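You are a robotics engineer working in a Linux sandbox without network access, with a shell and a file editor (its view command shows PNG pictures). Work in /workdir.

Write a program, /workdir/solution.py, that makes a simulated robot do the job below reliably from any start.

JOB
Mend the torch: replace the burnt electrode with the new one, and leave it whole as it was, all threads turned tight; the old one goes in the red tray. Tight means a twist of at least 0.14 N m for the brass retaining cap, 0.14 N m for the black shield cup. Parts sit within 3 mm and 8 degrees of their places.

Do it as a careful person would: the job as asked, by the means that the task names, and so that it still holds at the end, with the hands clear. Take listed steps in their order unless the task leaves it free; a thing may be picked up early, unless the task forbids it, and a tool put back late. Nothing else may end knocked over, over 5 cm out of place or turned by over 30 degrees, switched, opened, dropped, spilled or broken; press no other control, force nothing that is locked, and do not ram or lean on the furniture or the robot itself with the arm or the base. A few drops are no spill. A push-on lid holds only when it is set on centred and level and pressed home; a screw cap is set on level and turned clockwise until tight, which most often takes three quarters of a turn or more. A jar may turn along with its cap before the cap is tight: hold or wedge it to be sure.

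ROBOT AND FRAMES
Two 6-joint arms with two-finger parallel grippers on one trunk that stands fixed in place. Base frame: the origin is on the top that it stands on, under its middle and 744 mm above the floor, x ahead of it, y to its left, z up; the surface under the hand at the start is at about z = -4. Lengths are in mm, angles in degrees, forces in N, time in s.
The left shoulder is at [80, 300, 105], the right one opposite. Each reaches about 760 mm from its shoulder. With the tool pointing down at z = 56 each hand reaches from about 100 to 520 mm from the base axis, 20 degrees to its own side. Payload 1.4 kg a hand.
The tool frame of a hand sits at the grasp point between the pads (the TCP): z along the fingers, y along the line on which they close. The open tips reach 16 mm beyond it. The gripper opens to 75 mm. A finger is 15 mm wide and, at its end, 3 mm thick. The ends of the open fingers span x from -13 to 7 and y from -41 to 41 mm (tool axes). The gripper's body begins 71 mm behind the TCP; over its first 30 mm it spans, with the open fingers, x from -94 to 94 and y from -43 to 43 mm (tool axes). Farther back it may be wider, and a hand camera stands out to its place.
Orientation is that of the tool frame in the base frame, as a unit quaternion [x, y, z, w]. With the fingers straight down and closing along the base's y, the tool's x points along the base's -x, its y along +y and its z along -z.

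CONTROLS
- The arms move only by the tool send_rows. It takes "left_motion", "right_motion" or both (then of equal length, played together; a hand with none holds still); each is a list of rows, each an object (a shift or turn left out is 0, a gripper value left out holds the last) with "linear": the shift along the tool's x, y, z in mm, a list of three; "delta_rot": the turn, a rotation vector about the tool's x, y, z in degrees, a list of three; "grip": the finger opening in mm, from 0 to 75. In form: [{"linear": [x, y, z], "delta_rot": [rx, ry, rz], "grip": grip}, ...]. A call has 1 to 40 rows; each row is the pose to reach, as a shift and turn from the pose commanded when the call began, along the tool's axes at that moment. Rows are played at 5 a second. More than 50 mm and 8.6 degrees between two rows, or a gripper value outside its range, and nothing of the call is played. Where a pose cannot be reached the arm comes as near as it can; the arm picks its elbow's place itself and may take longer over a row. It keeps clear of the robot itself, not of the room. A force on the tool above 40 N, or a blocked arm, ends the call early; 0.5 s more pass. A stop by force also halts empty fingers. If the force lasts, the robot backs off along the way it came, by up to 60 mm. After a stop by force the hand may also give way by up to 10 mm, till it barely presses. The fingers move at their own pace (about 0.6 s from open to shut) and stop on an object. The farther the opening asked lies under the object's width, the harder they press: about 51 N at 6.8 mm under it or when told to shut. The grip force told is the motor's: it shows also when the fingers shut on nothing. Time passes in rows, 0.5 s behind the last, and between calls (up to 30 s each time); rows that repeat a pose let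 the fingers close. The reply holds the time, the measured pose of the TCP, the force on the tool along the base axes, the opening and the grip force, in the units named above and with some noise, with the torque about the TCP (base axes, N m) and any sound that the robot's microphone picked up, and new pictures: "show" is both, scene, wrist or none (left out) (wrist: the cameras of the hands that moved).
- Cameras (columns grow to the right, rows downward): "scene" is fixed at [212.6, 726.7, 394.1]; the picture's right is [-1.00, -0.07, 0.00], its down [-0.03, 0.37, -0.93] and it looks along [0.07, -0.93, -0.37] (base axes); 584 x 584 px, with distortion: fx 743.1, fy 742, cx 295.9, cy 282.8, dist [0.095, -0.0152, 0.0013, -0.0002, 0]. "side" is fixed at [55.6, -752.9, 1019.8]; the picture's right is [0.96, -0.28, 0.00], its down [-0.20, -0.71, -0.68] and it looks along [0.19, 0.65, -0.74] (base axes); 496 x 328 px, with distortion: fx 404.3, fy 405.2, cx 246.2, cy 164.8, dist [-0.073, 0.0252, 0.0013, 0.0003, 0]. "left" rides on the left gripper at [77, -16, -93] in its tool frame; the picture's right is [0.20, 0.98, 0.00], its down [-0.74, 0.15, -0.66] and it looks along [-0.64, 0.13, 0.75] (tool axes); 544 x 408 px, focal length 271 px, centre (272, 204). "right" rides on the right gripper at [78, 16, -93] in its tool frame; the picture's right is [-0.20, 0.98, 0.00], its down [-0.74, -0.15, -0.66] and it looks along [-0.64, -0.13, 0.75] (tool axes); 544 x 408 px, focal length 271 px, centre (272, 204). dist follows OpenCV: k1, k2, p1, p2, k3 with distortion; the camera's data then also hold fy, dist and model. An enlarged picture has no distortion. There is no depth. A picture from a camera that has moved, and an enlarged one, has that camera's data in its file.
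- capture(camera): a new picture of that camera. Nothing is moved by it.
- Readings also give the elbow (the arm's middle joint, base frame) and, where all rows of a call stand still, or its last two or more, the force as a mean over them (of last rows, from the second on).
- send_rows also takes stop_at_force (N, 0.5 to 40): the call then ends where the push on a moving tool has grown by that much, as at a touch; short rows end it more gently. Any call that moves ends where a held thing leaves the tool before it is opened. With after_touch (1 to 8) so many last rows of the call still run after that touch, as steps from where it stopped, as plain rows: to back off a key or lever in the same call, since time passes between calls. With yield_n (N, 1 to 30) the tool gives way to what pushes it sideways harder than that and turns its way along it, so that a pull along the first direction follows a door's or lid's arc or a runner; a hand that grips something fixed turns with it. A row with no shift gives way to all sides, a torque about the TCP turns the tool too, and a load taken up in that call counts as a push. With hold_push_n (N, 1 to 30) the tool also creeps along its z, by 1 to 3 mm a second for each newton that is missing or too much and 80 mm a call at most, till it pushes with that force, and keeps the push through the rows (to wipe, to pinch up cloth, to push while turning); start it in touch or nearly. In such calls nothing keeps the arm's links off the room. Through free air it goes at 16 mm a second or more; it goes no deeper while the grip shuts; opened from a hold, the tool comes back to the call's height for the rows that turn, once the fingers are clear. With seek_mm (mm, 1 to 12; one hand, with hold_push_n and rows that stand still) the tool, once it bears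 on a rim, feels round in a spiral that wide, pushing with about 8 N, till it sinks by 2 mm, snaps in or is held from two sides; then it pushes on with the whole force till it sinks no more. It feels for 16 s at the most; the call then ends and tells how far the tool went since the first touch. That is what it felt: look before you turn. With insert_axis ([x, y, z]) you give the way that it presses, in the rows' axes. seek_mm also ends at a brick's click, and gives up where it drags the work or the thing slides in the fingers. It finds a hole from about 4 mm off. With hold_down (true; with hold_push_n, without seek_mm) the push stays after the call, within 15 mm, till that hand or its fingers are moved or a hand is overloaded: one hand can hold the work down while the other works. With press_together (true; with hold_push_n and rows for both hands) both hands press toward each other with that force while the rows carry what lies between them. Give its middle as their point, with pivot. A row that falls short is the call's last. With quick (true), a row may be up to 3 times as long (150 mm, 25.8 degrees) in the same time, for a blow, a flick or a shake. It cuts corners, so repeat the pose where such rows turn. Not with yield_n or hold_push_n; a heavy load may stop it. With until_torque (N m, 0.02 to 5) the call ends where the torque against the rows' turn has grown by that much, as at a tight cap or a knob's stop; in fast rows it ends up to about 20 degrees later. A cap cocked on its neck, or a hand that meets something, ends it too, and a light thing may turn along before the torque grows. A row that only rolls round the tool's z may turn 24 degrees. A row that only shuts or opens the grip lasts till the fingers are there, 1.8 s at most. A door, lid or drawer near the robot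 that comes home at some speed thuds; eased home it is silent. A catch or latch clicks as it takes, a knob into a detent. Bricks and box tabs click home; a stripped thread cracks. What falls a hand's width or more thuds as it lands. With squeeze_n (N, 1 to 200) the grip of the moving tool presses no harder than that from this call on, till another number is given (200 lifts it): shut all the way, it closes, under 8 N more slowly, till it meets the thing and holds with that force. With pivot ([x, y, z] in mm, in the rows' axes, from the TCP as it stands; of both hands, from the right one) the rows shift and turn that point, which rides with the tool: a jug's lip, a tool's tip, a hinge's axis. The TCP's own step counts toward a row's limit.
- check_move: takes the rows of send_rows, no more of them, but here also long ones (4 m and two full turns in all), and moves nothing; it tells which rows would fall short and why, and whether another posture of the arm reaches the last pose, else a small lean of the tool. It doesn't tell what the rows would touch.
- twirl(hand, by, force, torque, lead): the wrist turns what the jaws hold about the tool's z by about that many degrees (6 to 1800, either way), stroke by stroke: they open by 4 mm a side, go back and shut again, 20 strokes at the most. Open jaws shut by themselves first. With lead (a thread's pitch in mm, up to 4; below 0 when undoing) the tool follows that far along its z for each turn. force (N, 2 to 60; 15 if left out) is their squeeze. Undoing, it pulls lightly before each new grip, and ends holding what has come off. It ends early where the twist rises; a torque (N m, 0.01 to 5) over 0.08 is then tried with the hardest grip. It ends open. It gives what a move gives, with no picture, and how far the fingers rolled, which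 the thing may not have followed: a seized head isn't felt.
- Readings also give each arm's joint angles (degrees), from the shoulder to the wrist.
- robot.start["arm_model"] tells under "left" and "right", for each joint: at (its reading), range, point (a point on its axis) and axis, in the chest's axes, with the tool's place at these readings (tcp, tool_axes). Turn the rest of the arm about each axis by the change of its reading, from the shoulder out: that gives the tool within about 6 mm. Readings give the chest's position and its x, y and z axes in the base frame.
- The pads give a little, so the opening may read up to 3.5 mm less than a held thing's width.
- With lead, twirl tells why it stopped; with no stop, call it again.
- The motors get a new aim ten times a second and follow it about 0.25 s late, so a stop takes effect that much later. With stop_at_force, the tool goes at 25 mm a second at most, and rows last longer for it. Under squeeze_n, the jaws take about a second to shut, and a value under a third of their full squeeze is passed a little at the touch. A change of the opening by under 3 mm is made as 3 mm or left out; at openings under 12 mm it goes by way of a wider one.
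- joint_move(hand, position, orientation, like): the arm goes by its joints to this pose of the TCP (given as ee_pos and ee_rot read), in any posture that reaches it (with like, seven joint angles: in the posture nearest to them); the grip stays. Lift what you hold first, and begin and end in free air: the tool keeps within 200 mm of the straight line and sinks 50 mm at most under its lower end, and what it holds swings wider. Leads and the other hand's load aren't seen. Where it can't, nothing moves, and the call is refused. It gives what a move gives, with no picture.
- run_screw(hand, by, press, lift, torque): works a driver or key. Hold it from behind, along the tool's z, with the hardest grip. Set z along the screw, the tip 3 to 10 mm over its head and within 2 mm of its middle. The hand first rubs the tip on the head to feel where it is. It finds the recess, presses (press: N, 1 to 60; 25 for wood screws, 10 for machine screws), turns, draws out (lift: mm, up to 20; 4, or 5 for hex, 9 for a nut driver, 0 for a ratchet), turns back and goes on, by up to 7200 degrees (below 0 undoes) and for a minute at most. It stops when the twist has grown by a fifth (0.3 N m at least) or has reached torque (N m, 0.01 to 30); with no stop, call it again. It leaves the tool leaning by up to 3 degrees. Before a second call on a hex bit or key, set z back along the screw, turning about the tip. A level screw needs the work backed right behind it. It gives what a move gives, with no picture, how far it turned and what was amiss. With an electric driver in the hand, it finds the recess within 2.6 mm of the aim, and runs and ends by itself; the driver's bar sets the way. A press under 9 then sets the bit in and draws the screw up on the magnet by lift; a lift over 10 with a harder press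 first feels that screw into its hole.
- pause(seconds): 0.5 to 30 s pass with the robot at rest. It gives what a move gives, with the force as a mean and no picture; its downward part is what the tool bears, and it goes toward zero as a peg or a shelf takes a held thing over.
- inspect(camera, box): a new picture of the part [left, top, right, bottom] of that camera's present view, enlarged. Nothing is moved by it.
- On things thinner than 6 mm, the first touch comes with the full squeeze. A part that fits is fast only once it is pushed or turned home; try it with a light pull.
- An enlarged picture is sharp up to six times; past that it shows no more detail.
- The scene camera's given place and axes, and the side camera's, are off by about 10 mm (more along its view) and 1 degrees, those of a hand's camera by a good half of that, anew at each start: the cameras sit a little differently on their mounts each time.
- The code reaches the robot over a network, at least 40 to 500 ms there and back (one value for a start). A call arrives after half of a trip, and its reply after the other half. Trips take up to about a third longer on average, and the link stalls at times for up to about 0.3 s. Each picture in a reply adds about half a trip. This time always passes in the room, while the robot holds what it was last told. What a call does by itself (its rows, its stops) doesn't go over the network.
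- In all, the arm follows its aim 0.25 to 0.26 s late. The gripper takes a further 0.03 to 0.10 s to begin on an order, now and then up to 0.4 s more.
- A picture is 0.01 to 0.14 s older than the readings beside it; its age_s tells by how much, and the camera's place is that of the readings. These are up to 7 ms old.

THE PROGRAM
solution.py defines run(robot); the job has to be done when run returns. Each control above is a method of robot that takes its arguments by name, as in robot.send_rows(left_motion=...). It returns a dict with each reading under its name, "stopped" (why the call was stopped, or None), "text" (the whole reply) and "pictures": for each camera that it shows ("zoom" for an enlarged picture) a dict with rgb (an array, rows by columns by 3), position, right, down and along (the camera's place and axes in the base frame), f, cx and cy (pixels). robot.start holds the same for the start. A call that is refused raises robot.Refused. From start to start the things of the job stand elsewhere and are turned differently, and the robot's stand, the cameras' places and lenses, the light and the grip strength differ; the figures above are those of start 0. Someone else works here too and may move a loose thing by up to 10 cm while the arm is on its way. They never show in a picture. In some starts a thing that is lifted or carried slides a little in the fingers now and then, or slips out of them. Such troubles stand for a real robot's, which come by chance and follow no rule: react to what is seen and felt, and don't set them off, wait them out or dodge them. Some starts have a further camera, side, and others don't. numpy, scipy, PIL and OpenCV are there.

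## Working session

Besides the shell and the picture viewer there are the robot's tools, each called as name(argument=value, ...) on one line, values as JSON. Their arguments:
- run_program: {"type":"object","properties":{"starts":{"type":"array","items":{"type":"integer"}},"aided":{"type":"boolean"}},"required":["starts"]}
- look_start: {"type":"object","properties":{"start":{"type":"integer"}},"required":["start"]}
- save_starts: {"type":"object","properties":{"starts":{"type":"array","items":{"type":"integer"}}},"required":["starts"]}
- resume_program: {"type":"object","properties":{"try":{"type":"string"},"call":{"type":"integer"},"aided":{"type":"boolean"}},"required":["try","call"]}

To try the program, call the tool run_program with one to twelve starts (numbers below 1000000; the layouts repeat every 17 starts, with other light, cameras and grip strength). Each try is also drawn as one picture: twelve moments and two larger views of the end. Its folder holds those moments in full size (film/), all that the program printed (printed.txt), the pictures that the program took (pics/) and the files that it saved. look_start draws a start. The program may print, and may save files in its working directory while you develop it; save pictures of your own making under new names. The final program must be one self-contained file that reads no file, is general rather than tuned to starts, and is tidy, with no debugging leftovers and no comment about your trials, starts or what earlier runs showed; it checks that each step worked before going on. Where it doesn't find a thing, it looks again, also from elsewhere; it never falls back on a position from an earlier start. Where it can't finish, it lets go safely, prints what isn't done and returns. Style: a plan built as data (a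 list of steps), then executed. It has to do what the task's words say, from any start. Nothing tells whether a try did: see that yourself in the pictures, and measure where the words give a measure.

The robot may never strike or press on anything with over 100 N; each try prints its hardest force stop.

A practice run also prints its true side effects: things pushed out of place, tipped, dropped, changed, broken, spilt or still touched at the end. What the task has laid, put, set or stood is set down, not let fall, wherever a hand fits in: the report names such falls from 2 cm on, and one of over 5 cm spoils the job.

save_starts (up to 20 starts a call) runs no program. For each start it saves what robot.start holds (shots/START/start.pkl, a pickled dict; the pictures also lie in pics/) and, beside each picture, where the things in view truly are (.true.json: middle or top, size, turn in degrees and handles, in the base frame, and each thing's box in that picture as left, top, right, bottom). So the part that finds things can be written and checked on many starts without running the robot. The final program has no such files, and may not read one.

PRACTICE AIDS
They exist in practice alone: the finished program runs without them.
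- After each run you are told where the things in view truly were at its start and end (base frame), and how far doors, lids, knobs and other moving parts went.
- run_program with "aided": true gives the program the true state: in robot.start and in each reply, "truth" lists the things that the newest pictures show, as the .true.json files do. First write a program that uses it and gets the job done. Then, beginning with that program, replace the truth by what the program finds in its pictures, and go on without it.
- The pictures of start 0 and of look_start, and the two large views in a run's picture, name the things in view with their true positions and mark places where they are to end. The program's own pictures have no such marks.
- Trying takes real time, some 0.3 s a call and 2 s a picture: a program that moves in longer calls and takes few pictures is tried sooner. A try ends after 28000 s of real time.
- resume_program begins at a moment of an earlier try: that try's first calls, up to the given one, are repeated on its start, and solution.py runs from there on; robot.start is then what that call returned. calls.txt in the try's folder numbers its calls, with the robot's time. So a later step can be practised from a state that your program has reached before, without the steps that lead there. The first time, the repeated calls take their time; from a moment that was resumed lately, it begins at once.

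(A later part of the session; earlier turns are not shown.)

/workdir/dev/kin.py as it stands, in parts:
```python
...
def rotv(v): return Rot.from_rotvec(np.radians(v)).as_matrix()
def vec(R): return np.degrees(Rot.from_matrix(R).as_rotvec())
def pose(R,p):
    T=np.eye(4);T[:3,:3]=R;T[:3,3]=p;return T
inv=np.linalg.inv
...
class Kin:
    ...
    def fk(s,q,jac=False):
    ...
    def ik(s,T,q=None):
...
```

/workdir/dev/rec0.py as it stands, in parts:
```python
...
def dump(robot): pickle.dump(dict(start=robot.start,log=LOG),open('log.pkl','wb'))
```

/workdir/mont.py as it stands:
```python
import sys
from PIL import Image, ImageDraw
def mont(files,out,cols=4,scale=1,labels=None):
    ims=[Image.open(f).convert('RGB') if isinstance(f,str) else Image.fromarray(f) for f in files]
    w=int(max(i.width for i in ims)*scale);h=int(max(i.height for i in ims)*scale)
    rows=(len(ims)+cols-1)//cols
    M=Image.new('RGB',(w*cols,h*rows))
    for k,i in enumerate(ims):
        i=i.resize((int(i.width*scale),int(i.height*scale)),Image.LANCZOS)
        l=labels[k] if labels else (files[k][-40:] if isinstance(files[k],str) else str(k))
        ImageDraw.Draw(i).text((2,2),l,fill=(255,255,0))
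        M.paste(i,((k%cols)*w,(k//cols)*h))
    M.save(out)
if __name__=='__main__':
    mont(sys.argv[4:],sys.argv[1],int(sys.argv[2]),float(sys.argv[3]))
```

run_program(starts=[10,3], aided=true)

```text
start 10: the program ran to its end; ended at 234 s after 164 calls; force stops 0; side effects: none; picture: runs/004_start10/film.png
truly, at the start (base frame, mm): new electrode middle [160.0, -95.0, 12.0], turned -61.0 degrees; black shield cup middle [243.0, -10.0, 88.0], turned -86.0 degrees; red tray top [234.0, 139.0, -4.0], turned -86.0 degrees; blue inlet guide middle [277.0, 325.0, 10.0], turned -176.0 degrees; brass outlet guide middle [217.0, 326.0, 10.0], turned 4.0 degrees; red tray middle [234.0, 139.0, 4.0], turned -86.0 degrees; feed drive leaflet middle [482.0, 546.0, 125.0], turned -86.0 degrees; torch leaflet middle [516.0, -31.0, 125.0], turned -86.0 degrees; yellow axle cap middle [125.0, 353.0, 0.0], turned 94.0 degrees; black roll knob middle [112.0, 547.0, 4.0], turned 94.0 degrees
truly, at the end (base frame, mm): new electrode middle [160.0, -95.0, 12.0], turned -61.0 degrees; black shield cup middle [243.0, -10.0, 88.0], turned -86.0 degrees; red tray top [234.0, 139.0, -4.0], turned -86.0 degrees; blue inlet guide middle [277.0, 325.0, 10.0], turned -176.0 degrees; brass outlet guide middle [217.0, 326.0, 10.0], turned 4.0 degrees; yellow axle cap middle [125.0, 353.0, 0.0], turned 94.0 degrees; red tray middle [234.0, 139.0, 4.0], turned -86.0 degrees; feed drive leaflet middle [482.0, 546.0, 125.0], turned -86.0 degrees; black roll knob middle [112.0, 547.0, 4.0], turned 94.0 degrees; torch leaflet middle [516.0, -31.0, 125.0], turned -86.0 degrees; square-bored drive roll middle [107.0, 622.0, -2.0], turned -86.0 degrees
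-0.38  0.63 -0.11 -0.1  -0.14] F [0.4 1.8 1.5] M [-0.01  0.03 -0.03] w 75.0 0.1
cal r t 166.8 p [125.3 -59.4 156.3] dp [-1.47 -1.9  -0.6 ] dq [-0.1  -0.1   0.23  0.32 -0.41 -0.03] F [1.  0.9 0.8] M [-0.01  0.05  0.02] w 75.0 0.1
cal r t 171.2 p [ 222.8 -137.8  186.9] dp [ 0.34 -2.13  2.4 ] dq [-0.39 -0.27 -0.4   0.44  0.02 -0.24] F [-1.3 -1.3 -0.8] M [ 0.01 -0.02  0.03] w 75.0 0.0
cal r t 175.1 p [219.1 -43.6 168.8] dp [-1.52 -1.69  0.56] dq [-0.14 -0.33  0.34  0.09 -0.34 -0.49] F [ 0.1 -0.4 -1. ] M [0.   0.01 0.03] w 75.0 0.1
cal r t 179.1 p [225.6 -78.6 166.5] dp [ 0.46 -0.48  1.62] dq [-0.11  0.2  -0.53  0.5   0.13  0.02] F [0.6 1.3 0.6] M [-0.02  0.01 -0.04] w 75.0 0.1
cal r t 182.3 p [231.9 -75.4 165.2] dp [1.03 0.24 0.87] dq [-0.19 -0.08  0.01 -0.19 -0.18 -0.51] F [-1.5 -1.2 -0.7] M [0.01 0.   0.04] w 75.0 0.0
cal r t 185.8 p [194.8 -36.3 164. ] dp [-0.42  0.24  0.95] dq [-0.04  0.05 -0.21  0.18 -0.23 -0.24] F [-0.5 -1.3 -1. ] M [0.02 0.02 0.02] w 75.0 0.2
cal r t 189.2 p [241.9 -37.9 185.8] dp [ 2.06  0.65 -0.44] dq [-0.18  0.21 -0.18 -0.15  0.14 -0.  ] F [-1.  -0.8 -1.6] M [ 0.01 -0.04 -0.03] w 75.0 0.0
cal r t 193.0 p [198.2 -25.2 165.5] dp [-0.08 -0.88  1.  ] dq [-0.11 -0.24  0.2  -0.03 -0.25 -0.64] F [-0.1 -0.7  0.7] M [0.01 0.02 0.04] w 75.0 0.1
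cal r t 196.4 p [159.9 -64.3 191.3] dp [ 0.72 -1.32  0.73] dq [-0.36 -0.11  0.01  0.1  -0.08 -0.28] F [ 0.3 -0.9 -0.7] M [ 0.01  0.02 -0.02] w 75.0 0.0
cal r t 201.0 p [ 229.6 -114.8  177.7] dp [-0.48 -1.23  0.63] dq [-0.11 -0.2   0.02  0.27  0.11 -0.02] F [0.  0.3 0. ] M [-0.01 -0.01  0.  ] w 75.0 0.0
cal r t 204.7 p [ 267.6 -108.4  162.4] dp [-1.26 -0.26 -1.15] dq [-0.   -0.19  0.49 -0.14 -0.18 -0.1 ] F [-1.1 -1.3 -0.1] M [ 0.03  0.02 -0.02] w 75.0 0.1
cal r t 207.5 p [ 248.5 -107.1  157.3] dp [ 0.78  0.22 -1.42] dq [-0.03  0.26  0.06 -0.03  0.21 -0.16] F [1.8 1.9 0.8] M [ 0.01 -0.03 -0.06] w 75.0 0.0
cal r t 214.2 p [231.8 -12.4 166.5] dp [ 0.03 -0.85  0.14] dq [-0.13  0.03 -0.02  0.13 -0.11 -0.35] F [-1.6 -1.7 -1. ] M [0.   0.   0.01] w 75.0 0.1
grip r t 223.8 p [ 165.9 -130.    91.7] dp [-0.89  0.83 -0.3 ] dq [ 0.15 -0.12  0.11 -0.17 -0.3  -0.39] F [ 0.  -1.5  0.3] M [ 0.05  0.   -0.03] w 75.0 0.0
grip r t 227.0 p [ 166.2 -130.3   91.8] dp [-0.59  0.53 -0.2 ] dq [ 0.05 -0.12  0.11 -0.18 -0.2   0.01] F [0.7 0.4 0.5] M [-0.01  0.02 -0.01] w 40.0 0.1
grip r t 230.3 p [ 166.1 -130.2   91.7] dp [-0.69  0.63 -0.3 ] dq [ 0.05 -0.12  0.11 -0.18 -0.3  -0.09] F [0.5 0.1 0.7] M [ 0.    0.01 -0.01] w 0.0 42.5

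start 3: the program ran to its end; ended at 171 s after 164 calls; force stops 0; side effects: none; picture: runs/004_start3/film.png
truly, at the start (base frame, mm): new electrode middle [149.0, -149.0, 20.0], turned 161.0 degrees; black shield cup middle [241.0, -51.0, 96.0], turned -103.0 degrees; red tray top [276.0, 95.0, 4.0], turned -103.0 degrees; blue inlet guide middle [372.0, 260.0, 18.0], turned 167.0 degrees; brass outlet guide middle [315.0, 278.0, 18.0], turned -13.0 degrees; yellow axle cap middle [235.0, 331.0, 8.0], turned 77.0 degrees; red pivot cap middle [249.0, 389.0, 8.0], turned 77.0 degrees; pressure roller middle [264.0, 453.0, 6.0], turned -103.0 degrees; feed drive leaflet middle [633.0, 411.0, 132.0], turned -103.0 degrees; red tray middle [276.0, 95.0, 12.0], turned -103.0 degrees; black roll knob middle [280.0, 521.0, 12.0], turned 77.0 degrees; torch leaflet middle [506.0, -16.0, 132.0], turned -108.0 degrees; square-bored drive roll middle [297.0, 594.0, 6.0], turned -103.0 degrees; pressure arm middle [400.0, 664.0, 19.0], turned -13.0 degrees
truly, at the end (base frame, mm): new electrode middle [149.0, -149.0, 20.0], turned 161.0 degrees; black shield cup middle [241.0, -51.0, 96.0], turned -103.0 degrees; red tray top [276.0, 95.0, 4.0], turned -103.0 degrees; brass outlet guide middle [315.0, 278.0, 18.0], turned -13.0 degrees; yellow axle cap middle [235.0, 331.0, 8.0], turned 77.0 degrees; blue inlet guide middle [372.0, 260.0, 18.0], turned 167.0 degrees; red pivot cap middle [249.0, 389.0, 8.0], turned 77.0 degrees; pressure roller middle [264.0, 453.0, 6.0], turned -103.0 degrees; red tray middle [276.0, 95.0, 12.0], turned -103.0 degrees; black roll knob middle [280.0, 521.0, 12.0], turned 77.0 degrees; square-bored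 drive roll middle [297.0, 594.0, 6.0], turned -103.0 degrees; torch leaflet middle [506.0, -16.0, 132.0], turned -108.0 degrees; feed drive leaflet middle [633.0, 411.0, 132.0], turned -103.0 degrees; pressure arm middle [400.0, 664.0, 19.0], turned -13.0 degrees
2   0.12  0.37  0.11] F [0.1 0.4 0.1] M [-0.03  0.02 -0.02] w 75.0 0.1
cal r t 124.5 p [230.1 -51.9 173.4] dp [ 0.41 -0.1  -0.96] dq [-0.03  0.16 -0.    0.   -0.09 -0.35] F [0.4 0.5 0.4] M [ 0.02 -0.02  0.  ] w 75.0 0.1
cal r t 128.0 p [185.9 -95.  187.5] dp [-0.24 -0.5  -0.24] dq [-0.03  0.13 -0.07  0.22 -0.03  0.09] F [1.9 2.  0.9] M [0.01 0.02 0.  ] w 75.0 0.1
cal r t 130.8 p [177.8 -63.9 184.3] dp [ 0.56 -1.05  0.38] dq [-0.22 -0.03 -0.13  0.2  -0.06 -0.42] F [-0.6 -0.8 -0.6] M [ 0.01 -0.04  0.02] w 75.0 0.0
cal r t 133.7 p [229.4 -63.  189.4] dp [ 0.7  -0.29  0.26] dq [-0.09  0.24 -0.25  0.19  0.1  -0.09] F [-0.5 -0.2 -0.5] M [0.   0.02 0.01] w 75.0 0.0
cal r t 136.4 p [ 150.7 -110.   161.6] dp [-0.33 -0.27 -0.1 ] dq [ 0.11  0.   -0.06  0.08 -0.11 -0.11] F [ 0.2 -0.3  0.9] M [-0.04  0.    0.01] w 75.0 0.0
cal r t 139.0 p [214.6 -57.9 173.8] dp [ 0.46  0.41 -0.45] dq [-0.05  0.26 -0.21 -0.01 -0.17 -0.43] F [-0.5 -0.7 -1.5] M [-0.02 -0.01  0.05] w 75.0 0.1
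cal r t 141.3 p [138.1 -80.3 163.5] dp [ 1.81 -1.18 -0.1 ] dq [-0.39  0.1  -0.07  0.12  0.08 -0.46] F [0.8 0.3 0.3] M [-0.01  0.    0.  ] w 75.0 0.1
cal r t 144.6 p [220.1 -73.5 197.6] dp [ 0.09 -0.7   0.39] dq [ 0.07  0.1  -0.24  0.36  0.18  0.05] F [-0.8  0.  -0.8] M [ 0.02  0.02 -0.03] w 75.0 0.1
cal r t 147.8 p [ 145.7 -119.7  182.3] dp [ 0.36 -0.03 -0.2 ] dq [-0.08  0.08 -0.09  0.   -0.17 -0.43] F [0.6 0.3 0.7] M [0.   0.   0.01] w 75.0 0.1
cal r t 149.9 p [142.3 -88.5 183.6] dp [ 0.61 -0.91  0.38] dq [-0.04  0.06 -0.23  0.32  0.16  0.07] F [ 0.6 -1.1 -0.7] M [-0.01 -0.01  0.  ] w 75.0 0.0
cal r t 152.2 p [ 198.7 -103.3  165.2] dp [0.57 0.72 0.52] dq [ 0.42  0.23 -0.3   0.12  0.66  0.45] F [-0.6 -0.9  0.6] M [-0.01  0.03 -0.07] w 75.0 0.1
cal r t 155.3 p [159.1 -65.9 183.3] dp [ 0.07 -0.58 -0.83] dq [-0.14  0.08  0.15 -0.01 -0.   -0.12] F [ 0.4 -0.6 -0.3] M [ 0.03 -0.01 -0.03] w 75.0 0.0
cal r t 158.4 p [ 175.2 -119.3  177.8] dp [ 0.31 -0.2  -0.04] dq [-0.05  0.05 -0.04  0.02  0.1   0.04] F [0.4 0.8 1.1] M [ 0.    0.01 -0.04] w 75.0 0.1
grip r t 164.2 p [ 177.2 -138.   100. ] dp [-0.37  0.18  0.  ] dq [ 0.15 -0.39  0.27 -0.27 -0.1  -0.09] F [-1.2 -2.2 -0.5] M [ 0.01 -0.02  0.05] w 75.0 0.1
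grip r t 166.3 p [ 177.6 -137.6   99.6] dp [ 0.03  0.58 -0.4 ] dq [ 0.05  0.01  0.07 -0.17 -0.1  -0.09] F [-0.5 -0.3  0.2] M [-0.01  0.02 -0.01] w 40.0 0.2
grip r t 168.4 p [ 173.7 -140.8  103.6] dp [-3.87 -2.62  3.6 ] dq [ 0.05 -0.29 -0.13  1.33 -0.5  -0.09] F [-1.5 -1.9  3.4] M [ 0.38 -0.3   0.04] w 0.0 42.9
```

```bash
cd /workdir; ls runs; df -h . | tail -1
```

```text
002_start12
003_start12
004_start10
004_start3
/dev/vda        252G  1.6G   80G   2% /
```

```bash
cd /workdir; python3 - <<'E'
import pickle
from mont import mont
L=pickle.load(open('runs/004_start10/log.pkl','rb'))['log']
mont([L[i]['p']['rgb'] for i in [0,3,27,30,22,23,24,25,50]],'v/a.png',3)
E
```

```text
(no output)
```

View /workdir/v/a.png

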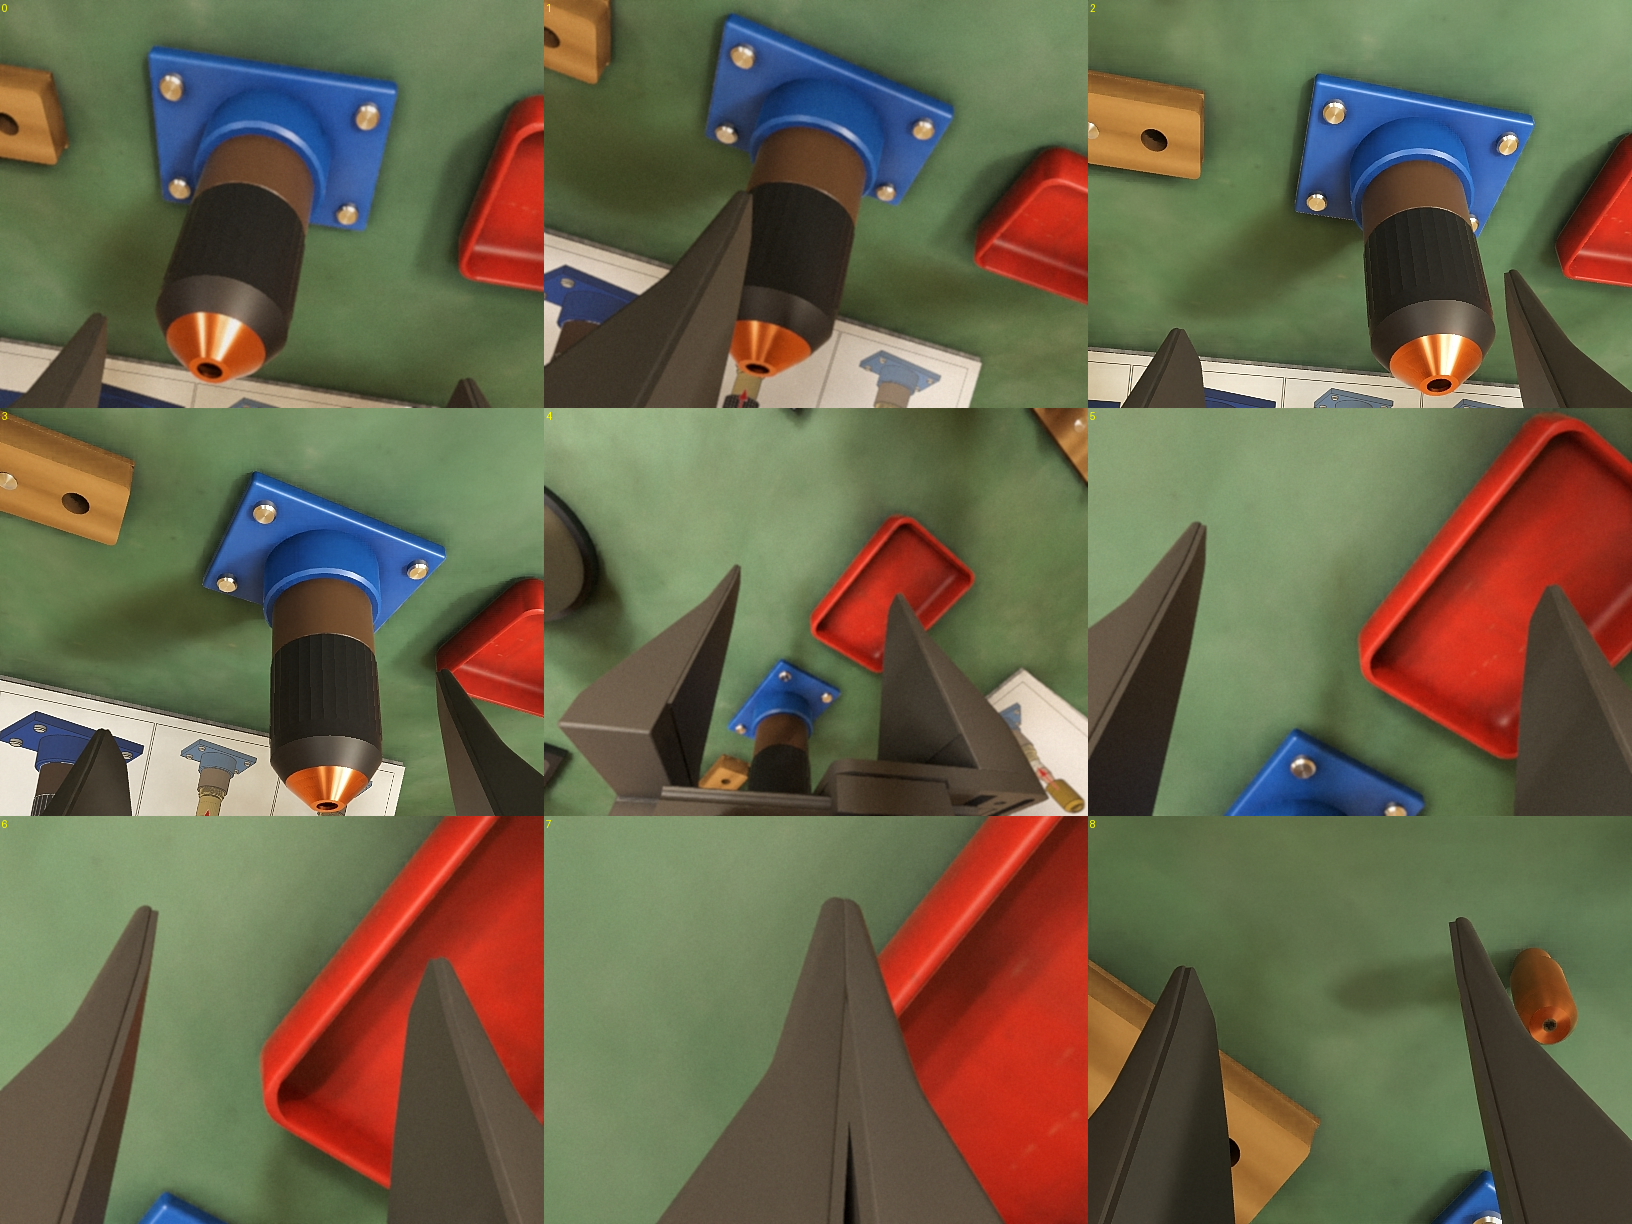

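```bash
cd /workdir; cat > dev/a1.py <<'E'
import sys;sys.path.insert(0,'dev')
from kin import *
from scipy import ndimage as ni
def camT(p): return pose(Rot.from_matrix(np.c_[p['right'],p['down'],p['along']]).as_matrix(),p['position'])
def feats(p):
    im=p['rgb'].astype(float); r,g,b=im.transpose(2,0,1)
    blue=(b>g*1.1)&(b>r*1.5)&(b>50)
    l,n=ni.label(blue); k=np.argmax(np.bincount(l.ravel())[1:])+1; m=l==k
    holes=ni.binary_fill_holes(m)&~m; holes=ni.binary_opening(holes,iterations=2)
    l,n=ni.label(holes); S=[]
    for i in range(1,n+1):
        y,x=np.nonzero(l==i)
        if 100<len(x)<2500 and im[y,x].mean()>110: S.append([x.mean(),y.mean()])
    cop=(r>g*1.25)&(r>b*1.9)&(r>110)|((r>220)&(r>b*1.25))
    holes=ni.binary_opening(ni.binary_fill_holes(cop)&~cop,iterations=2); l,n=ni.label(holes);H=[]
    for i in range(1,n+1):
        y,x=np.nonzero(l==i); ring=ni.binary_dilation(l==i,iterations=3)&~(l==i); c=im[ring].mean(0)
        if len(x)>60 and c[0]>c[1]*1.7 and c[0]<c[1]*3.5 and im[y,x].mean()<70: H.append([x.mean(),y.mean()])
    y,x=np.nonzero(m)
    return np.array(S)+.5,np.array(H)+.5,np.array([x.mean(),y.mean()])
def proj(p,C,X):
    P=(X-C[:3,3])@C[:3,:3]; return P[:,:2]/P[:,2:]*p['f']+[p['cx'],p['cy']]
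def model(o,a,b,h): return np.array([[a,b,h],[a,-b,h],[-a,-b,h],[-a,b,h],[0,0,130]])@rotv([0,0,o[3]]).T+o[:3]
def grav(k,q):
    T=np.eye(4);A=[];P=[]
    for a,p,d in zip(k.ax,k.pt,q-k.q0):
        A.append(T[:3,:3]@a);P.append(T[:3,:3]@p+T[:3,3]);R=rotv(a*d);T=T@pose(R,p-R@p)
    T=T@k.T0
    ms=[(1,1.4,(P[1]+P[2])/2),(2,1.0,(P[2]+P[3])/2),(3,.45,P[4]),(4,.4,P[5]),(5,.7,T[:3,:3]@[-40,0,-90]+T[:3,3])]
    return np.array([sum(A[j]@np.cross(c-P[j],[0,0,-9.81*m])/1000 for l,m,c in ms if l>=j) for j in range(6)])
if __name__=='__main__':
  for run in sys.argv[1:]:
    D=pickle.load(open(run+'/log.pkl','rb'));st=D['start']
    t=[t for t in st['truth'] if t['name']=='black shield cup'][0];o0=np.r_[t['centre'],t['yaw']]-[0,0,96,0]
    for h in ['left','right']:
        k=Kin(st['arm_model'][h],np.array(st['chest position']));obs=[]
        for e in D['log']:
            if e['hand']!=h or e['tag']!='cal':continue
            p=e['p'];S,H,c=feats(p);C=camT(p)
            uv=proj(p,C,model(o0,37,25,10));uv+=c-proj(p,C,o0[None,:3])[0]
            ids=[int(np.argmin(np.linalg.norm(uv[:4]-s,axis=1))) for s in S];pts=list(S)
            if len(set(ids))<len(ids) or len(ids)<2: continue
            if len(H)==1: ids.append(4);pts.append(H[0])
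            q,_=k.ik(e['T'],e['q'])
            obs.append((p,ids,np.array(pts),q,inv(k.fk(q))@C,grav(k,q),np.sign(k.ik(e['cmd'],q)[0]-q)))
        def res(x,mode,full=False):
            out=[]
            for p,ids,pts,q,M,g,sg in obs:
                dq=x[7:13]+(x[19:25]*g if mode>=1 else 0)+(x[25:31]*(q-qm)/50 if mode>=2 else 0)
                C=k.fk(q+dq)@M@pose(rotv(x[13:16]),x[16:19])
                X=model(x[:4],*x[4:7])[ids]
                out.append(((proj(p,C,X)-pts)/p['f']*np.linalg.norm(X-C[:3,3],axis=1)[:,None]).ravel())
            if full: return out
            return np.r_[np.concatenate(out),(x[:4]-o0)/.5*.3,x[7:13]*.1,x[13:16]*.5,x[16:19]*.06,x[19:25]*.3,x[25:31]*.3]
        qm=np.mean([o[3] for o in obs],0)
        for mode in [0,1,2]:
            s=least_squares(res,np.r_[o0,37,25,10,np.zeros(24)],args=(mode,),loss='soft_l1');x=s.x
            r=np.concatenate(res(x,mode,True))
            print(run,h,len(obs),mode,'rms %.2f med %.2f'%(r.std(),np.median(abs(r))),'o',x[:4]-o0,'abh',x[4:7],'\n   dq',x[7:13],'mount',x[13:19],'flex',x[19:25],'scale',x[25:31])
        print(np.array([r.reshape(-1,2).mean(0) for r in res(x,mode,True)]).T)
E
python3 dev/a1.py runs/004_start10 runs/004_start3
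```

```text
runs/004_start10 left 19 0 rms 10.22 med 0.60 o [-0.5   0.78  2.71  0.35] abh [38.48 23.51 13.33] 
   dq [ 0.31  0.25  0.04  0.07  0.86 -0.96] mount [-1.76  0.23  0.43 -3.32 -6.55  2.16] flex [0. 0. 0. 0. 0. 0.] scale [0. 0. 0. 0. 0. 0.]
runs/004_start10 left 19 1 rms 10.10 med 0.58 o [-1.48  7.13  0.72  0.78] abh [37.76 23.05 15.14] 
   dq [-0.17 -2.09 -2.66  1.37  0.75 -1.02] mount [ -1.56   0.23   0.44  -3.51 -11.67  12.25] flex [-0.    0.23  0.41  0.67  3.25 -0.08] scale [0. 0. 0. 0. 0. 0.]
runs/004_start10 left 19 2 rms 0.24 med 0.15 o [-0.06  0.11  0.06  0.01] abh [  0.16   0.11 129.26] 
   dq [  2.08  51.74 -15.36 -19.37  -2.92  -1.19] mount [ -0.18  -0.16  -0.05  -8.58 138.18  26.07] flex [ 0.   -3.93  5.38 -5.99  0.06 -0.  ] scale [-49.58 -21.14 -49.62 -34.37  -0.06   0.06]
[[ 0.04 -0.03 -0.14  0.06  0.27 -0.2  -0.17 -0.25  0.02 -0.18 -0.16  0.33  0.03 -0.23 -0.1   0.06  0.14  0.12  0.77]
 [-0.28 -0.05 -0.25  0.15  0.31 -0.27 -0.13  0.19  0.26 -0.15  0.12  0.18 -0.16  0.26  0.11 -0.17  0.01  0.38  0.17]]
runs/004_start10 right 20 0 rms 2.66 med 0.35 o [-0.89 -0.91  1.79 -2.33] abh [40.11 24.15  9.93] 
   dq [-2.88  0.2   0.81  2.42 -0.88  5.01] mount [-0.58 -0.24 -0.15  6.97 -0.61 -6.99] flex [0. 0. 0. 0. 0. 0.] scale [0. 0. 0. 0. 0. 0.]
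runs/004_start10 right 20 1 rms 2.69 med 0.34 o [-0.82 -0.78  0.13 -2.45] abh [40.23 24.24  9.85] 
   dq [-2.97  0.55  1.85  3.13 -0.95  5.08] mount [-0.99 -0.22 -0.19  6.94 -6.56 -3.35] flex [ 0.   -0.04 -0.42  1.11  2.13  0.08] scale [0. 0. 0. 0. 0. 0.]
runs/004_start10 right 20 2 rms 2.62 med 0.35 o [-0.65 -0.53  0.04 -2.39] abh [39.4  23.75 12.33] 
   dq [-2.93  0.91  1.44  1.45 -0.98  5.04] mount [-0.96 -0.23 -0.18  6.97 -1.77 -5.04] flex [-0.   -0.08 -0.06  0.93  4.03  0.02] scale [-1.11 -0.52 -0.89  0.55  1.47 -0.07]
[[-1.03 -0.38 -0.3   2.13  0.27  0.46 -0.13  0.3  -0.29  0.32 -0.42  0.71  0.82  0.07  0.14 -0.4  -0.8   0.62 -0.66  0.07]
 [-0.12  0.08  0.05  6.84 -0.17 -0.04 -0.19 -0.74 -0.35  0.04  0.08 -0.04 -0.14  0.28 -0.16  0.82  0.26  0.9  -0.62  0.17]]
runs/004_start3 left 21 0 rms 10.21 med 0.53 o [-0.31  0.4   2.71  0.69] abh [38.9  23.72 12.54] 
   dq [-0.92 -0.23  0.31  1.03 -0.84  2.28] mount [ -2.25   0.16  -0.02  -3.8   -3.46 -10.95] flex [0. 0. 0. 0. 0. 0.] scale [0. 0. 0. 0. 0. 0.]
runs/004_start3 left 21 1 rms 10.01 med 0.51 o [-1.23  7.38  0.52  0.91] abh [37.81 23.07 15.05] 
   dq [-1.22 -3.17  0.81  1.28 -0.78  2.17] mount [-1.91  0.12 -0.13 -3.34 -6.22 -0.59] flex [ 0.    0.27 -0.02  1.21  2.52 -0.  ] scale [0. 0. 0. 0. 0. 0.]
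runs/004_start3 left 21 2 rms 0.26 med 0.20 o [-0.05  0.11  0.05 -0.  ] abh [  0.24   0.14 129.08] 
   dq [  1.72  48.23 -14.1  -20.19  -7.9   -0.98] mount [ -0.19  -0.03   0.01  -8.45 137.74  25.94] flex [ 0.   -3.09  4.59 -4.18  0.05 -0.  ] scale [-49.55 -27.58 -49.56 -37.22  -0.09   0.56]
[[ 0.02 -0.34  0.17 -0.01  0.45 -0.15 -0.22  0.28  0.21 -0.33 -0.11  0.26  0.22 -0.07 -0.38  0.   -0.02 -0.22  0.13  0.07 -0.15]
 [-0.13  0.16  0.26  0.19  0.27  0.2  -0.14 -0.09  0.37  0.06  0.14 -0.13 -0.02  0.22  0.01 -0.11  0.35 -0.56 -0.41 -0.25  0.24]]
runs/004_start3 right 19 0 rms 2.81 med 0.32 o [-0.74 -0.53  2.29 -2.05] abh [40.43 24.14  9.93] 
   dq [-1.86  0.    0.68  1.21 -1.9  -0.89] mount [-0.46 -0.73 -0.89  2.89 -1.18 -5.91] flex [0. 0. 0. 0. 0. 0.] scale [0. 0. 0. 0. 0. 0.]
runs/004_start3 right 19 1 rms 2.82 med 0.31 o [-0.63 -0.39 -0.04 -2.06] abh [40.31 24.07  9.87] 
   dq [-1.73 -0.29  1.02  1.27 -1.83 -0.69] mount [-0.31 -0.72 -0.91  2.44 -3.48 -1.39] flex [ 0.    0.06 -0.15  0.87  1.5  -0.13] scale [0. 0. 0. 0. 0. 0.]
runs/004_start3 right 19 2 rms 2.64 med 0.26 o [-0.45 -0.18 -0.07 -1.98] abh [38.03 22.74 16.46] 
   dq [-1.58  3.21 -0.45 -0.65 -1.73 -0.7 ] mount [-0.52 -0.56 -0.71  1.64  3.27  0.2 ] flex [-0.   -0.51  0.47  0.1   1.64 -0.15] scale [-2.8   0.5  -3.02 -1.04  0.19  0.4 ]
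[[ 0.22  0.    0.09 -0.3  -0.15 -0.37 -0.04 -0.13 -0.03  0.38  0.29 -0.43  0.4  -0.03 -0.23  0.02 -0.43 -0.26  0.67]
 [-0.06  0.1   0.16 -0.3   0.42  0.72  0.04  0.15  0.19 -0.55 -0.17 14.62 -0.45  0.21 -0.07 -0.49  0.03  0.09 -0.45]]
```

```bash
cd /workdir; cat > dev/a2.py <<'E'
import sys;sys.path.insert(0,'dev')
from a1 import *
def blueness(rgb):
    im=cv2.GaussianBlur(rgb.astype(np.float32),(0,0),.7); r,g,b=im.transpose(2,0,1)
    return np.clip(((b-np.maximum(r,g))/(b+g+10)+.08)/.25,0,1)
DIM=dict(A=49,B=33,H=8,Rb=23,Zc=33,Rs=4.5,Zs=11,a=40,b=24,Rk=23.3,Zk=62,Z0=0,A2=49,B2=33,Ru=16,Zu=117)
def contour(eye,d):
    P=[];N=[];G=[]
    def add(p,n,g): P.append(p);N.append(np.broadcast_to(n,p.shape));G.append(np.full(len(p),g))
    s=np.linspace(-.9,.9,20)[:,None]
    for ax in (0,1):
        for sg in (1,-1):
            n=np.eye(3)[ax]*sg;t=np.eye(3)[1-ax]
            near=eye@n>(49,33)[ax]
            h=(d['A'],d['B']) if near else (d['A2'],d['B2'])
            add(n*h[ax]+s*t*h[1-ax]+[0,0,d['Z0'] if near else d['H']],t,0)
    a0=np.arctan2(eye[1],eye[0]);da=np.arccos(min(1,d['Rb']/np.hypot(*eye[:2])))
    for sg in (1,-1):
        a=a0+sg*da; add(np.array([np.cos(a),np.sin(a),0])*d['Rb']+np.linspace(36,60,12)[:,None]*[0,0,1],[0,0,1],1)
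    def arc(c,r,z,a,g): add(np.c_[c[0]+r*np.cos(a),c[1]+r*np.sin(a),z+0*a],np.c_[-np.sin(a),np.cos(a),0*a],g)
    arc((0,0),d['Rb'],d['Zc'],a0+np.linspace(-.9,.9,20)*da,0)
    arc((0,0),d['Rk'],d['Zk'],a0+np.linspace(-.9,.9,20)*da,1)
    arc((0,0),d['Ru'],d['Zu'],a0+np.linspace(-1.1,1.1,20)*da,1)
    for x in (1,-1):
        for y in (1,-1):
            c=np.array([x*d['a'],y*d['b']]);a=np.arctan2(*(eye[:2]-c)[::-1]);u=np.linspace(-1.3,1.3,5)
            arc(c,d['Rs'],8,a+u,0);arc(c,d['Rs'],d['Zs'],a+np.pi+u,0)
    return np.vstack(P),np.vstack(N),np.concatenate(G)
def visible(P,eye):
    u=eye-P;u/=np.linalg.norm(u,axis=1)[:,None];X=P[:,None]+u[:,None]*np.arange(3,160,3)[:,None]
    r=np.interp(X[...,2],[0,33,33.1,62,107,130,130.1],[29,29,22.5,22.5,24,5,0])
    return ~(np.hypot(X[...,0],X[...,1])<r-.3).any(1)
def fitpose(p,C,d):
    B=blueness(p['rgb']);im=cv2.GaussianBlur(p['rgb'].astype(np.float32),(0,0),.7)
    for rng in [25,15,8,5,3,3]:
        P,Tn,G=contour(C[:3,3],d);ok=visible(P,C[:3,3])
        uv=proj(p,C,P);t=proj(p,C,P+Tn*.1)-uv;n=t[:,::-1]*[1,-1]/np.linalg.norm(t,axis=1)[:,None]
        s=np.arange(-rng-1,rng+1.01,.25);X=(uv[:,None]+n[:,None]*s[:,None]-.5).astype(np.float32)
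        ok&=((uv>rng)&(uv<np.array([544,408])-rng)).all(1)
        if rng>5: L=cv2.remap(B,X[...,0],X[...,1],1)[...,None]*100;ok&=G==0
        else: L=cv2.remap(im,X[...,0],X[...,1],2)
        g=np.linalg.norm(L[:,8:]-L[:,:-8],axis=2);off=s[4:-4][g.argmax(1)];ok&=(g.max(1)>15)&(abs(off)<rng)
        m=uv+n*off[:,None]
        def f(x): return ((proj(p,pose(rotv(x[:3]),x[3:])@C,P[ok])-m[ok])*n[ok]).sum(1)
        sol=least_squares(lambda x:np.r_[f(x),x[:3]*rng/10],np.zeros(6),loss='cauchy',f_scale=rng/6);C=pose(rotv(sol.x[:3]),sol.x[3:])@C
    r=f(sol.x);ok[ok]=abs(r)<2
    return C,(ok,m,n),r
if __name__=='__main__':
    V=[]
    for run in sys.argv[1:]:
        D=pickle.load(open(run+'/log.pkl','rb'));st=D['start']
        t=[t for t in st['truth'] if t['name']=='black shield cup'][0];O=pose(rotv([0,0,t['yaw']]),np.array(t['centre'])-[0,0,96])
        for e in D['log']:
            if e['tag']!='cal':continue
            p=e['p'];C=inv(O)@camT(p);S,H,c=feats(p)
            u=proj(p,C,np.array([[0,0,0.]]))[0];a=np.r_[(u-[p['cx'],p['cy']])/p['f'],1];b=np.r_[(c-[p['cx'],p['cy']])/p['f'],1]
            C[:3,:3]=C[:3,:3]@Rot.align_vectors([a],[b])[0].as_matrix()
            V.append(dict(e=e,p=p,C=C,run=run,O=O,st=st))
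    d=dict(DIM)
    for it in range(3):
        for v in V: v['C'],v['m'],v['r']=fitpose(v['p'],v['C'],d)
        good=[v for v in V if (abs(v['r'])<1.5).sum()>80];print(len(good),len(V),np.median([np.median(abs(v['r'])) for v in V]))
        keys=[k for k in d if k not in('a','H')]
        Hs=np.eye(len(keys))*.01;bs=np.zeros(len(keys))
        for v in good:
            ok,m,n=v['m']
            def f(x):
                dd=dict(d);dd.update({k:d[k]+y for k,y in zip(keys,x[6:])})
                return ((proj(v['p'],pose(rotv(x[:3]),x[3:6])@v['C'],contour(v['C'][:3,3],dd)[0][ok])-m[ok])*n[ok]).sum(1)
            r=f(np.zeros(6+len(keys)));Jm=np.array([(f(e*1e-3)-r)/1e-3 for e in np.eye(6+len(keys))]).T
            w=1/(1+r**2)**.5;Jm*=w[:,None];r=r*w
            Q=np.linalg.qr(Jm[:,:6])[0];Jd=Jm[:,6:]-Q@(Q.T@Jm[:,6:]);Hs+=Jd.T@Jd;bs+=Jd.T@r;v['info']=Jm[:,:6].T@Jm[:,:6]
        for k,y in zip(keys,-np.linalg.solve(Hs,bs)): d[k]+=y
        print({k:round(float(x),2) for k,x in d.items()})
    pickle.dump(good,open('dev/poses.pkl','wb'))
    from mont import mont
    ims=[]
    for v in good[::15][:4]:
        im=v['p']['rgb'].copy()
        for u in proj(v['p'],v['C'],contour(v['C'][:3,3],d)[0])[v['m'][0]]: cv2.circle(im,tuple(int(x) for x in u),1,(255,255,0),-1)
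        ims.append(im)
    mont(ims,'v/a.png',2)
E
PYTHONPATH=. python3 dev/a2.py runs/004_start10 runs/004_start3
cat > dev/a3.py <<'E'
import sys;sys.path.insert(0,'dev')
from a1 import *
V=pickle.load(open('dev/poses.pkl','rb'))
for run in sorted({v['run'] for v in V}):
    for h in ['left','right']:
        vs=[v for v in V if v['run']==run and v['e']['hand']==h];st=vs[0]['st'];O=vs[0]['O']
        k=Kin(st['arm_model'][h],np.array(st['chest position']))
        M=inv(k.T0)@camT(st['pictures'][h])
        Ms=[inv(v['e']['T'])@camT(v['p']) for v in vs];M=pose(Rot.from_matrix([m[:3,:3] for m in Ms]).mean().as_matrix(),np.mean([m[:3,3] for m in Ms],0))
        for v in vs:
            v['q']=k.ik(camT(v['p'])@inv(M),v['e']['q'])[0];v['g']=grav(k,v['q'])
        def res(x,mode,full=False):
            out=[]
            for v in vs:
                C=k.fk(v['q']+x[4:10]+mode*x[16:22]*v['g'])@M@pose(rotv(x[10:13]),x[13:16])
                W=C@inv(v['C']);Oo=pose(rotv([0,0,x[3]])@O[:3,:3],O[:3,3]+x[:3])
                out.append(np.r_[vec(W[:3,:3]@Oo[:3,:3].T)*3,((W-Oo)@[0,0,70,1])[:3]])
            if full: return np.array(out)/[3,3,3,1,1,1]
            return np.r_[np.ravel(out),x[:4]/.3*.3,x[4:10]*.1,x[10:13]*.5,x[13:16]*.06,x[16:22]*.2]
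        for mode in (0,1):
            s=least_squares(res,np.zeros(22),args=(mode,),loss='soft_l1');x=s.x;r=res(x,mode,True)
            print(run,h,len(vs),mode,'rms',r.std(0),'o',x[:4],'\n   dq',x[4:10],'mount',x[10:13],M[:3,:3]@x[13:16],'flex',x[16:22])
        print(M[:3,3],np.round(vec(M[:3,:3]),2))
print(np.array([v['g'] for v in vs])[:5])
E
python3 dev/a3.py
```

```text
Traceback (most recent call last):
  File "/workdir/dev/a2.py", line 2, in <module>
    from a1 import *
  File "/workdir/dev/a1.py", line 2, in <module>
    from kin import *
  File "/workdir/dev/kin.py", line 1, in <module>
    import numpy as np, cv2, pickle, time
ModuleNotFoundError: No module named 'cv2'
Traceback (most recent call last):
  File "/workdir/dev/a3.py", line 3, in <module>
    V=pickle.load(open('dev/poses.pkl','rb'))
                  ~~~~^^^^^^^^^^^^^^^^^^^^^^
FileNotFoundError: [Errno 2] No such file or directory: 'dev/poses.pkl'
```

View /workdir/v/a.png

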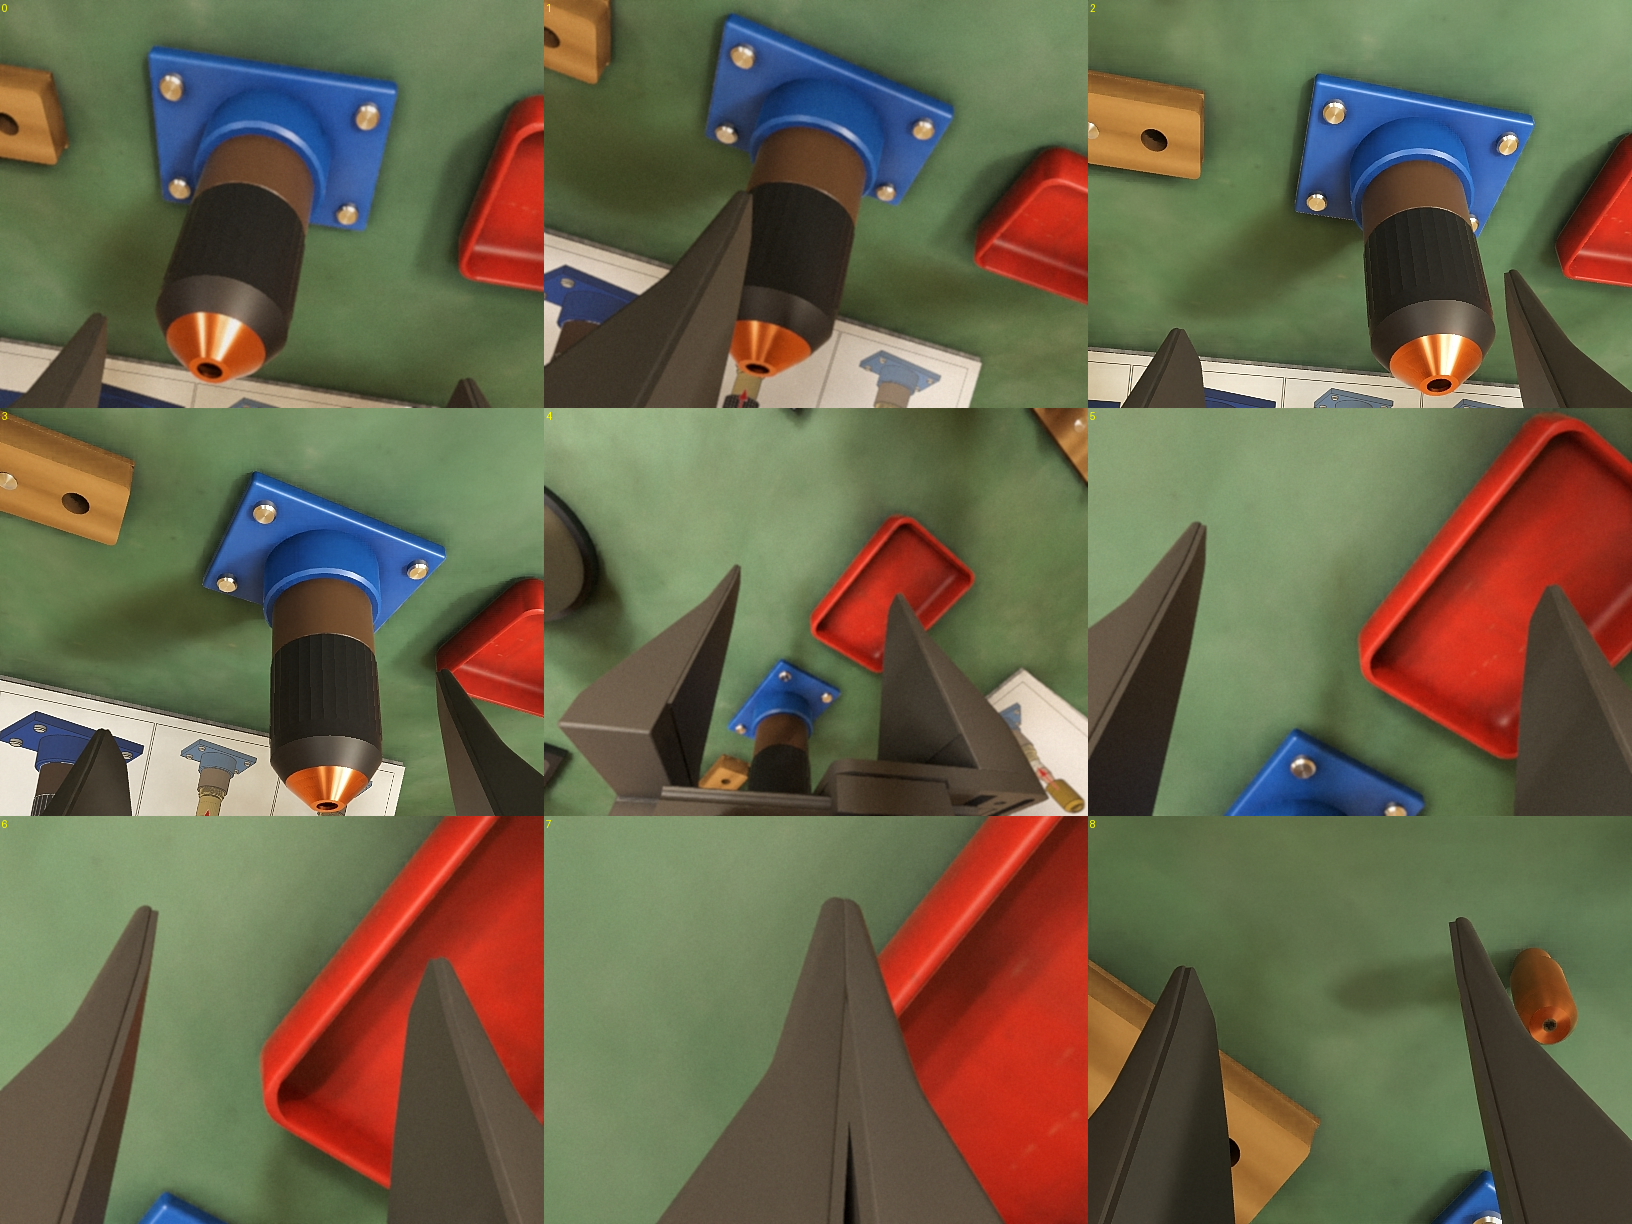

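```bash
cd /workdir; cp mont.py dev/; python3 dev/a2.py runs/004_start10 runs/004_start3 && python3 dev/a3.py
```

```text
59 88 0.5402799417227137
{'A': 48.98, 'B': 32.87, 'H': 8.0, 'Rb': 23.13, 'Zc': 32.69, 'Rs': 4.33, 'Zs': 11.55, 'a': 40.0, 'b': 24.01, 'Rk': 23.35, 'Zk': 62.27, 'Z0': -0.47, 'A2': 49.1, 'B2': 33.43, 'Ru': 16.45, 'Zu': 118.22}
78 88 0.458542040170818
{'A': 48.9, 'B': 32.91, 'H': 8.0, 'Rb': 23.21, 'Zc': 32.21, 'Rs': 4.25, 'Zs': 11.73, 'a': 40.0, 'b': 23.99, 'Rk': 23.39, 'Zk': 62.11, 'Z0': -0.77, 'A2': 49.14, 'B2': 33.72, 'Ru': 16.77, 'Zu': 118.75}
82 88 0.41505130962862213
{'A': 48.77, 'B': 32.97, 'H': 8.0, 'Rb': 23.29, 'Zc': 31.86, 'Rs': 4.18, 'Zs': 11.89, 'a': 40.0, 'b': 24.0, 'Rk': 23.41, 'Zk': 61.79, 'Z0': -1.05, 'A2': 49.21, 'B2': 33.95, 'Ru': 16.95, 'Zu': 118.86}
runs/004_start10 left 18 0 rms [0.8  0.2  0.38 1.   1.54 1.57] o [ 0.06  0.12  0.34 -0.94] 
   dq [ 1.38  0.01  0.76 -0.51  1.97 -0.85] mount [ 0.16 -0.01  0.05] [-3.36  0.07  3.95] flex [0. 0. 0. 0. 0. 0.]
runs/004_start10 left 18 1 rms [0.74 0.21 0.39 0.84 1.36 1.53] o [-0.29  0.92  0.03 -0.87] 
   dq [ 1.42 -0.33  1.67  0.3   1.99 -0.72] mount [-0.01 -0.04  0.02] [-2.73  0.14  9.67] flex [ 0.    0.05 -0.38  1.18  2.12  0.18]
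[ 77.3  -16.16 -93.2 ] [-34.37 -27.91  74.76]
runs/004_start10 right 22 0 rms [0.4  0.14 0.44 0.89 0.89 1.08] o [-1.01 -1.63  0.09 -1.82] 
   dq [-2.32  0.14  0.96  2.33 -0.38  5.11] mount [-0.43  0.03  0.07] [ 2.25  5.3  -1.53] flex [0. 0. 0. 0. 0. 0.]
runs/004_start10 right 22 1 rms [0.42 0.15 0.44 0.84 0.8  1.09] o [-0.8  -1.03  0.07 -1.79] 
   dq [-2.29  0.55  2.42  2.2  -0.39  5.12] mount [-0.42  0.01  0.05] [ 2.33  5.28 -0.96] flex [ 0.   -0.05 -0.32  0.5  -0.3  -0.72]
[ 76.59  16.28 -93.26] [-29.55 -36.28  96.86]
runs/004_start3 left 21 0 rms [1.07 0.29 0.27 0.83 2.61 2.39] o [ 0.16 -0.35  0.41  0.21] 
   dq [-0.28 -0.54  1.66 -0.13 -0.09  2.54] mount [-0.42 -0.07 -0.1 ] [ 1.28 -2.45 -9.35] flex [0. 0. 0. 0. 0. 0.]
runs/004_start3 left 21 1 rms [1.09 0.29 0.27 0.77 2.34 2.33] o [-0.17  0.36  0.15  0.15] 
   dq [-0.28 -0.8   3.9   0.17 -0.08  2.47] mount [-0.61 -0.12 -0.15] [ 1.95 -2.34 -4.9 ] flex [-0.    0.04 -0.58  1.46  1.69 -0.59]
[ 77.21 -16.2  -93.26] [-34.37 -27.94  74.75]
runs/004_start3 right 21 0 rms [0.26 0.19 0.65 1.05 0.73 1.16] o [-0.42 -0.3   0.37 -1.18] 
   dq [-1.05  0.39  1.2   0.52 -1.27 -1.11] mount [-0.03 -0.34 -0.34] [ 1.12 -0.3  -3.12] flex [0. 0. 0. 0. 0. 0.]
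runs/004_start3 right 21 1 rms [0.25 0.19 0.64 0.9  0.62 1.16] o [-0.48 -0.37  0.06 -1.16] 
   dq [-1.02  0.26  1.93  0.38 -1.26 -1.12] mount [ 0.03 -0.34 -0.33] [ 1.37 -0.43 -2.26] flex [-0.    0.02 -0.16  0.5  -0.69  0.15]
[ 76.52  16.3  -93.32] [-29.54 -36.33  96.81]
[[ 0.    5.48  5.44  0.46  0.02 -0.  ]
 [ 0.    3.18  5.79  0.83  0.03  0.  ]
 [ 0.    4.73  5.46  0.47  0.05 -0.  ]
 [ 0.    4.88  5.51  0.52 -0.11  0.  ]
 [ 0.    5.99  5.33  0.45  0.07 -0.  ]]
```

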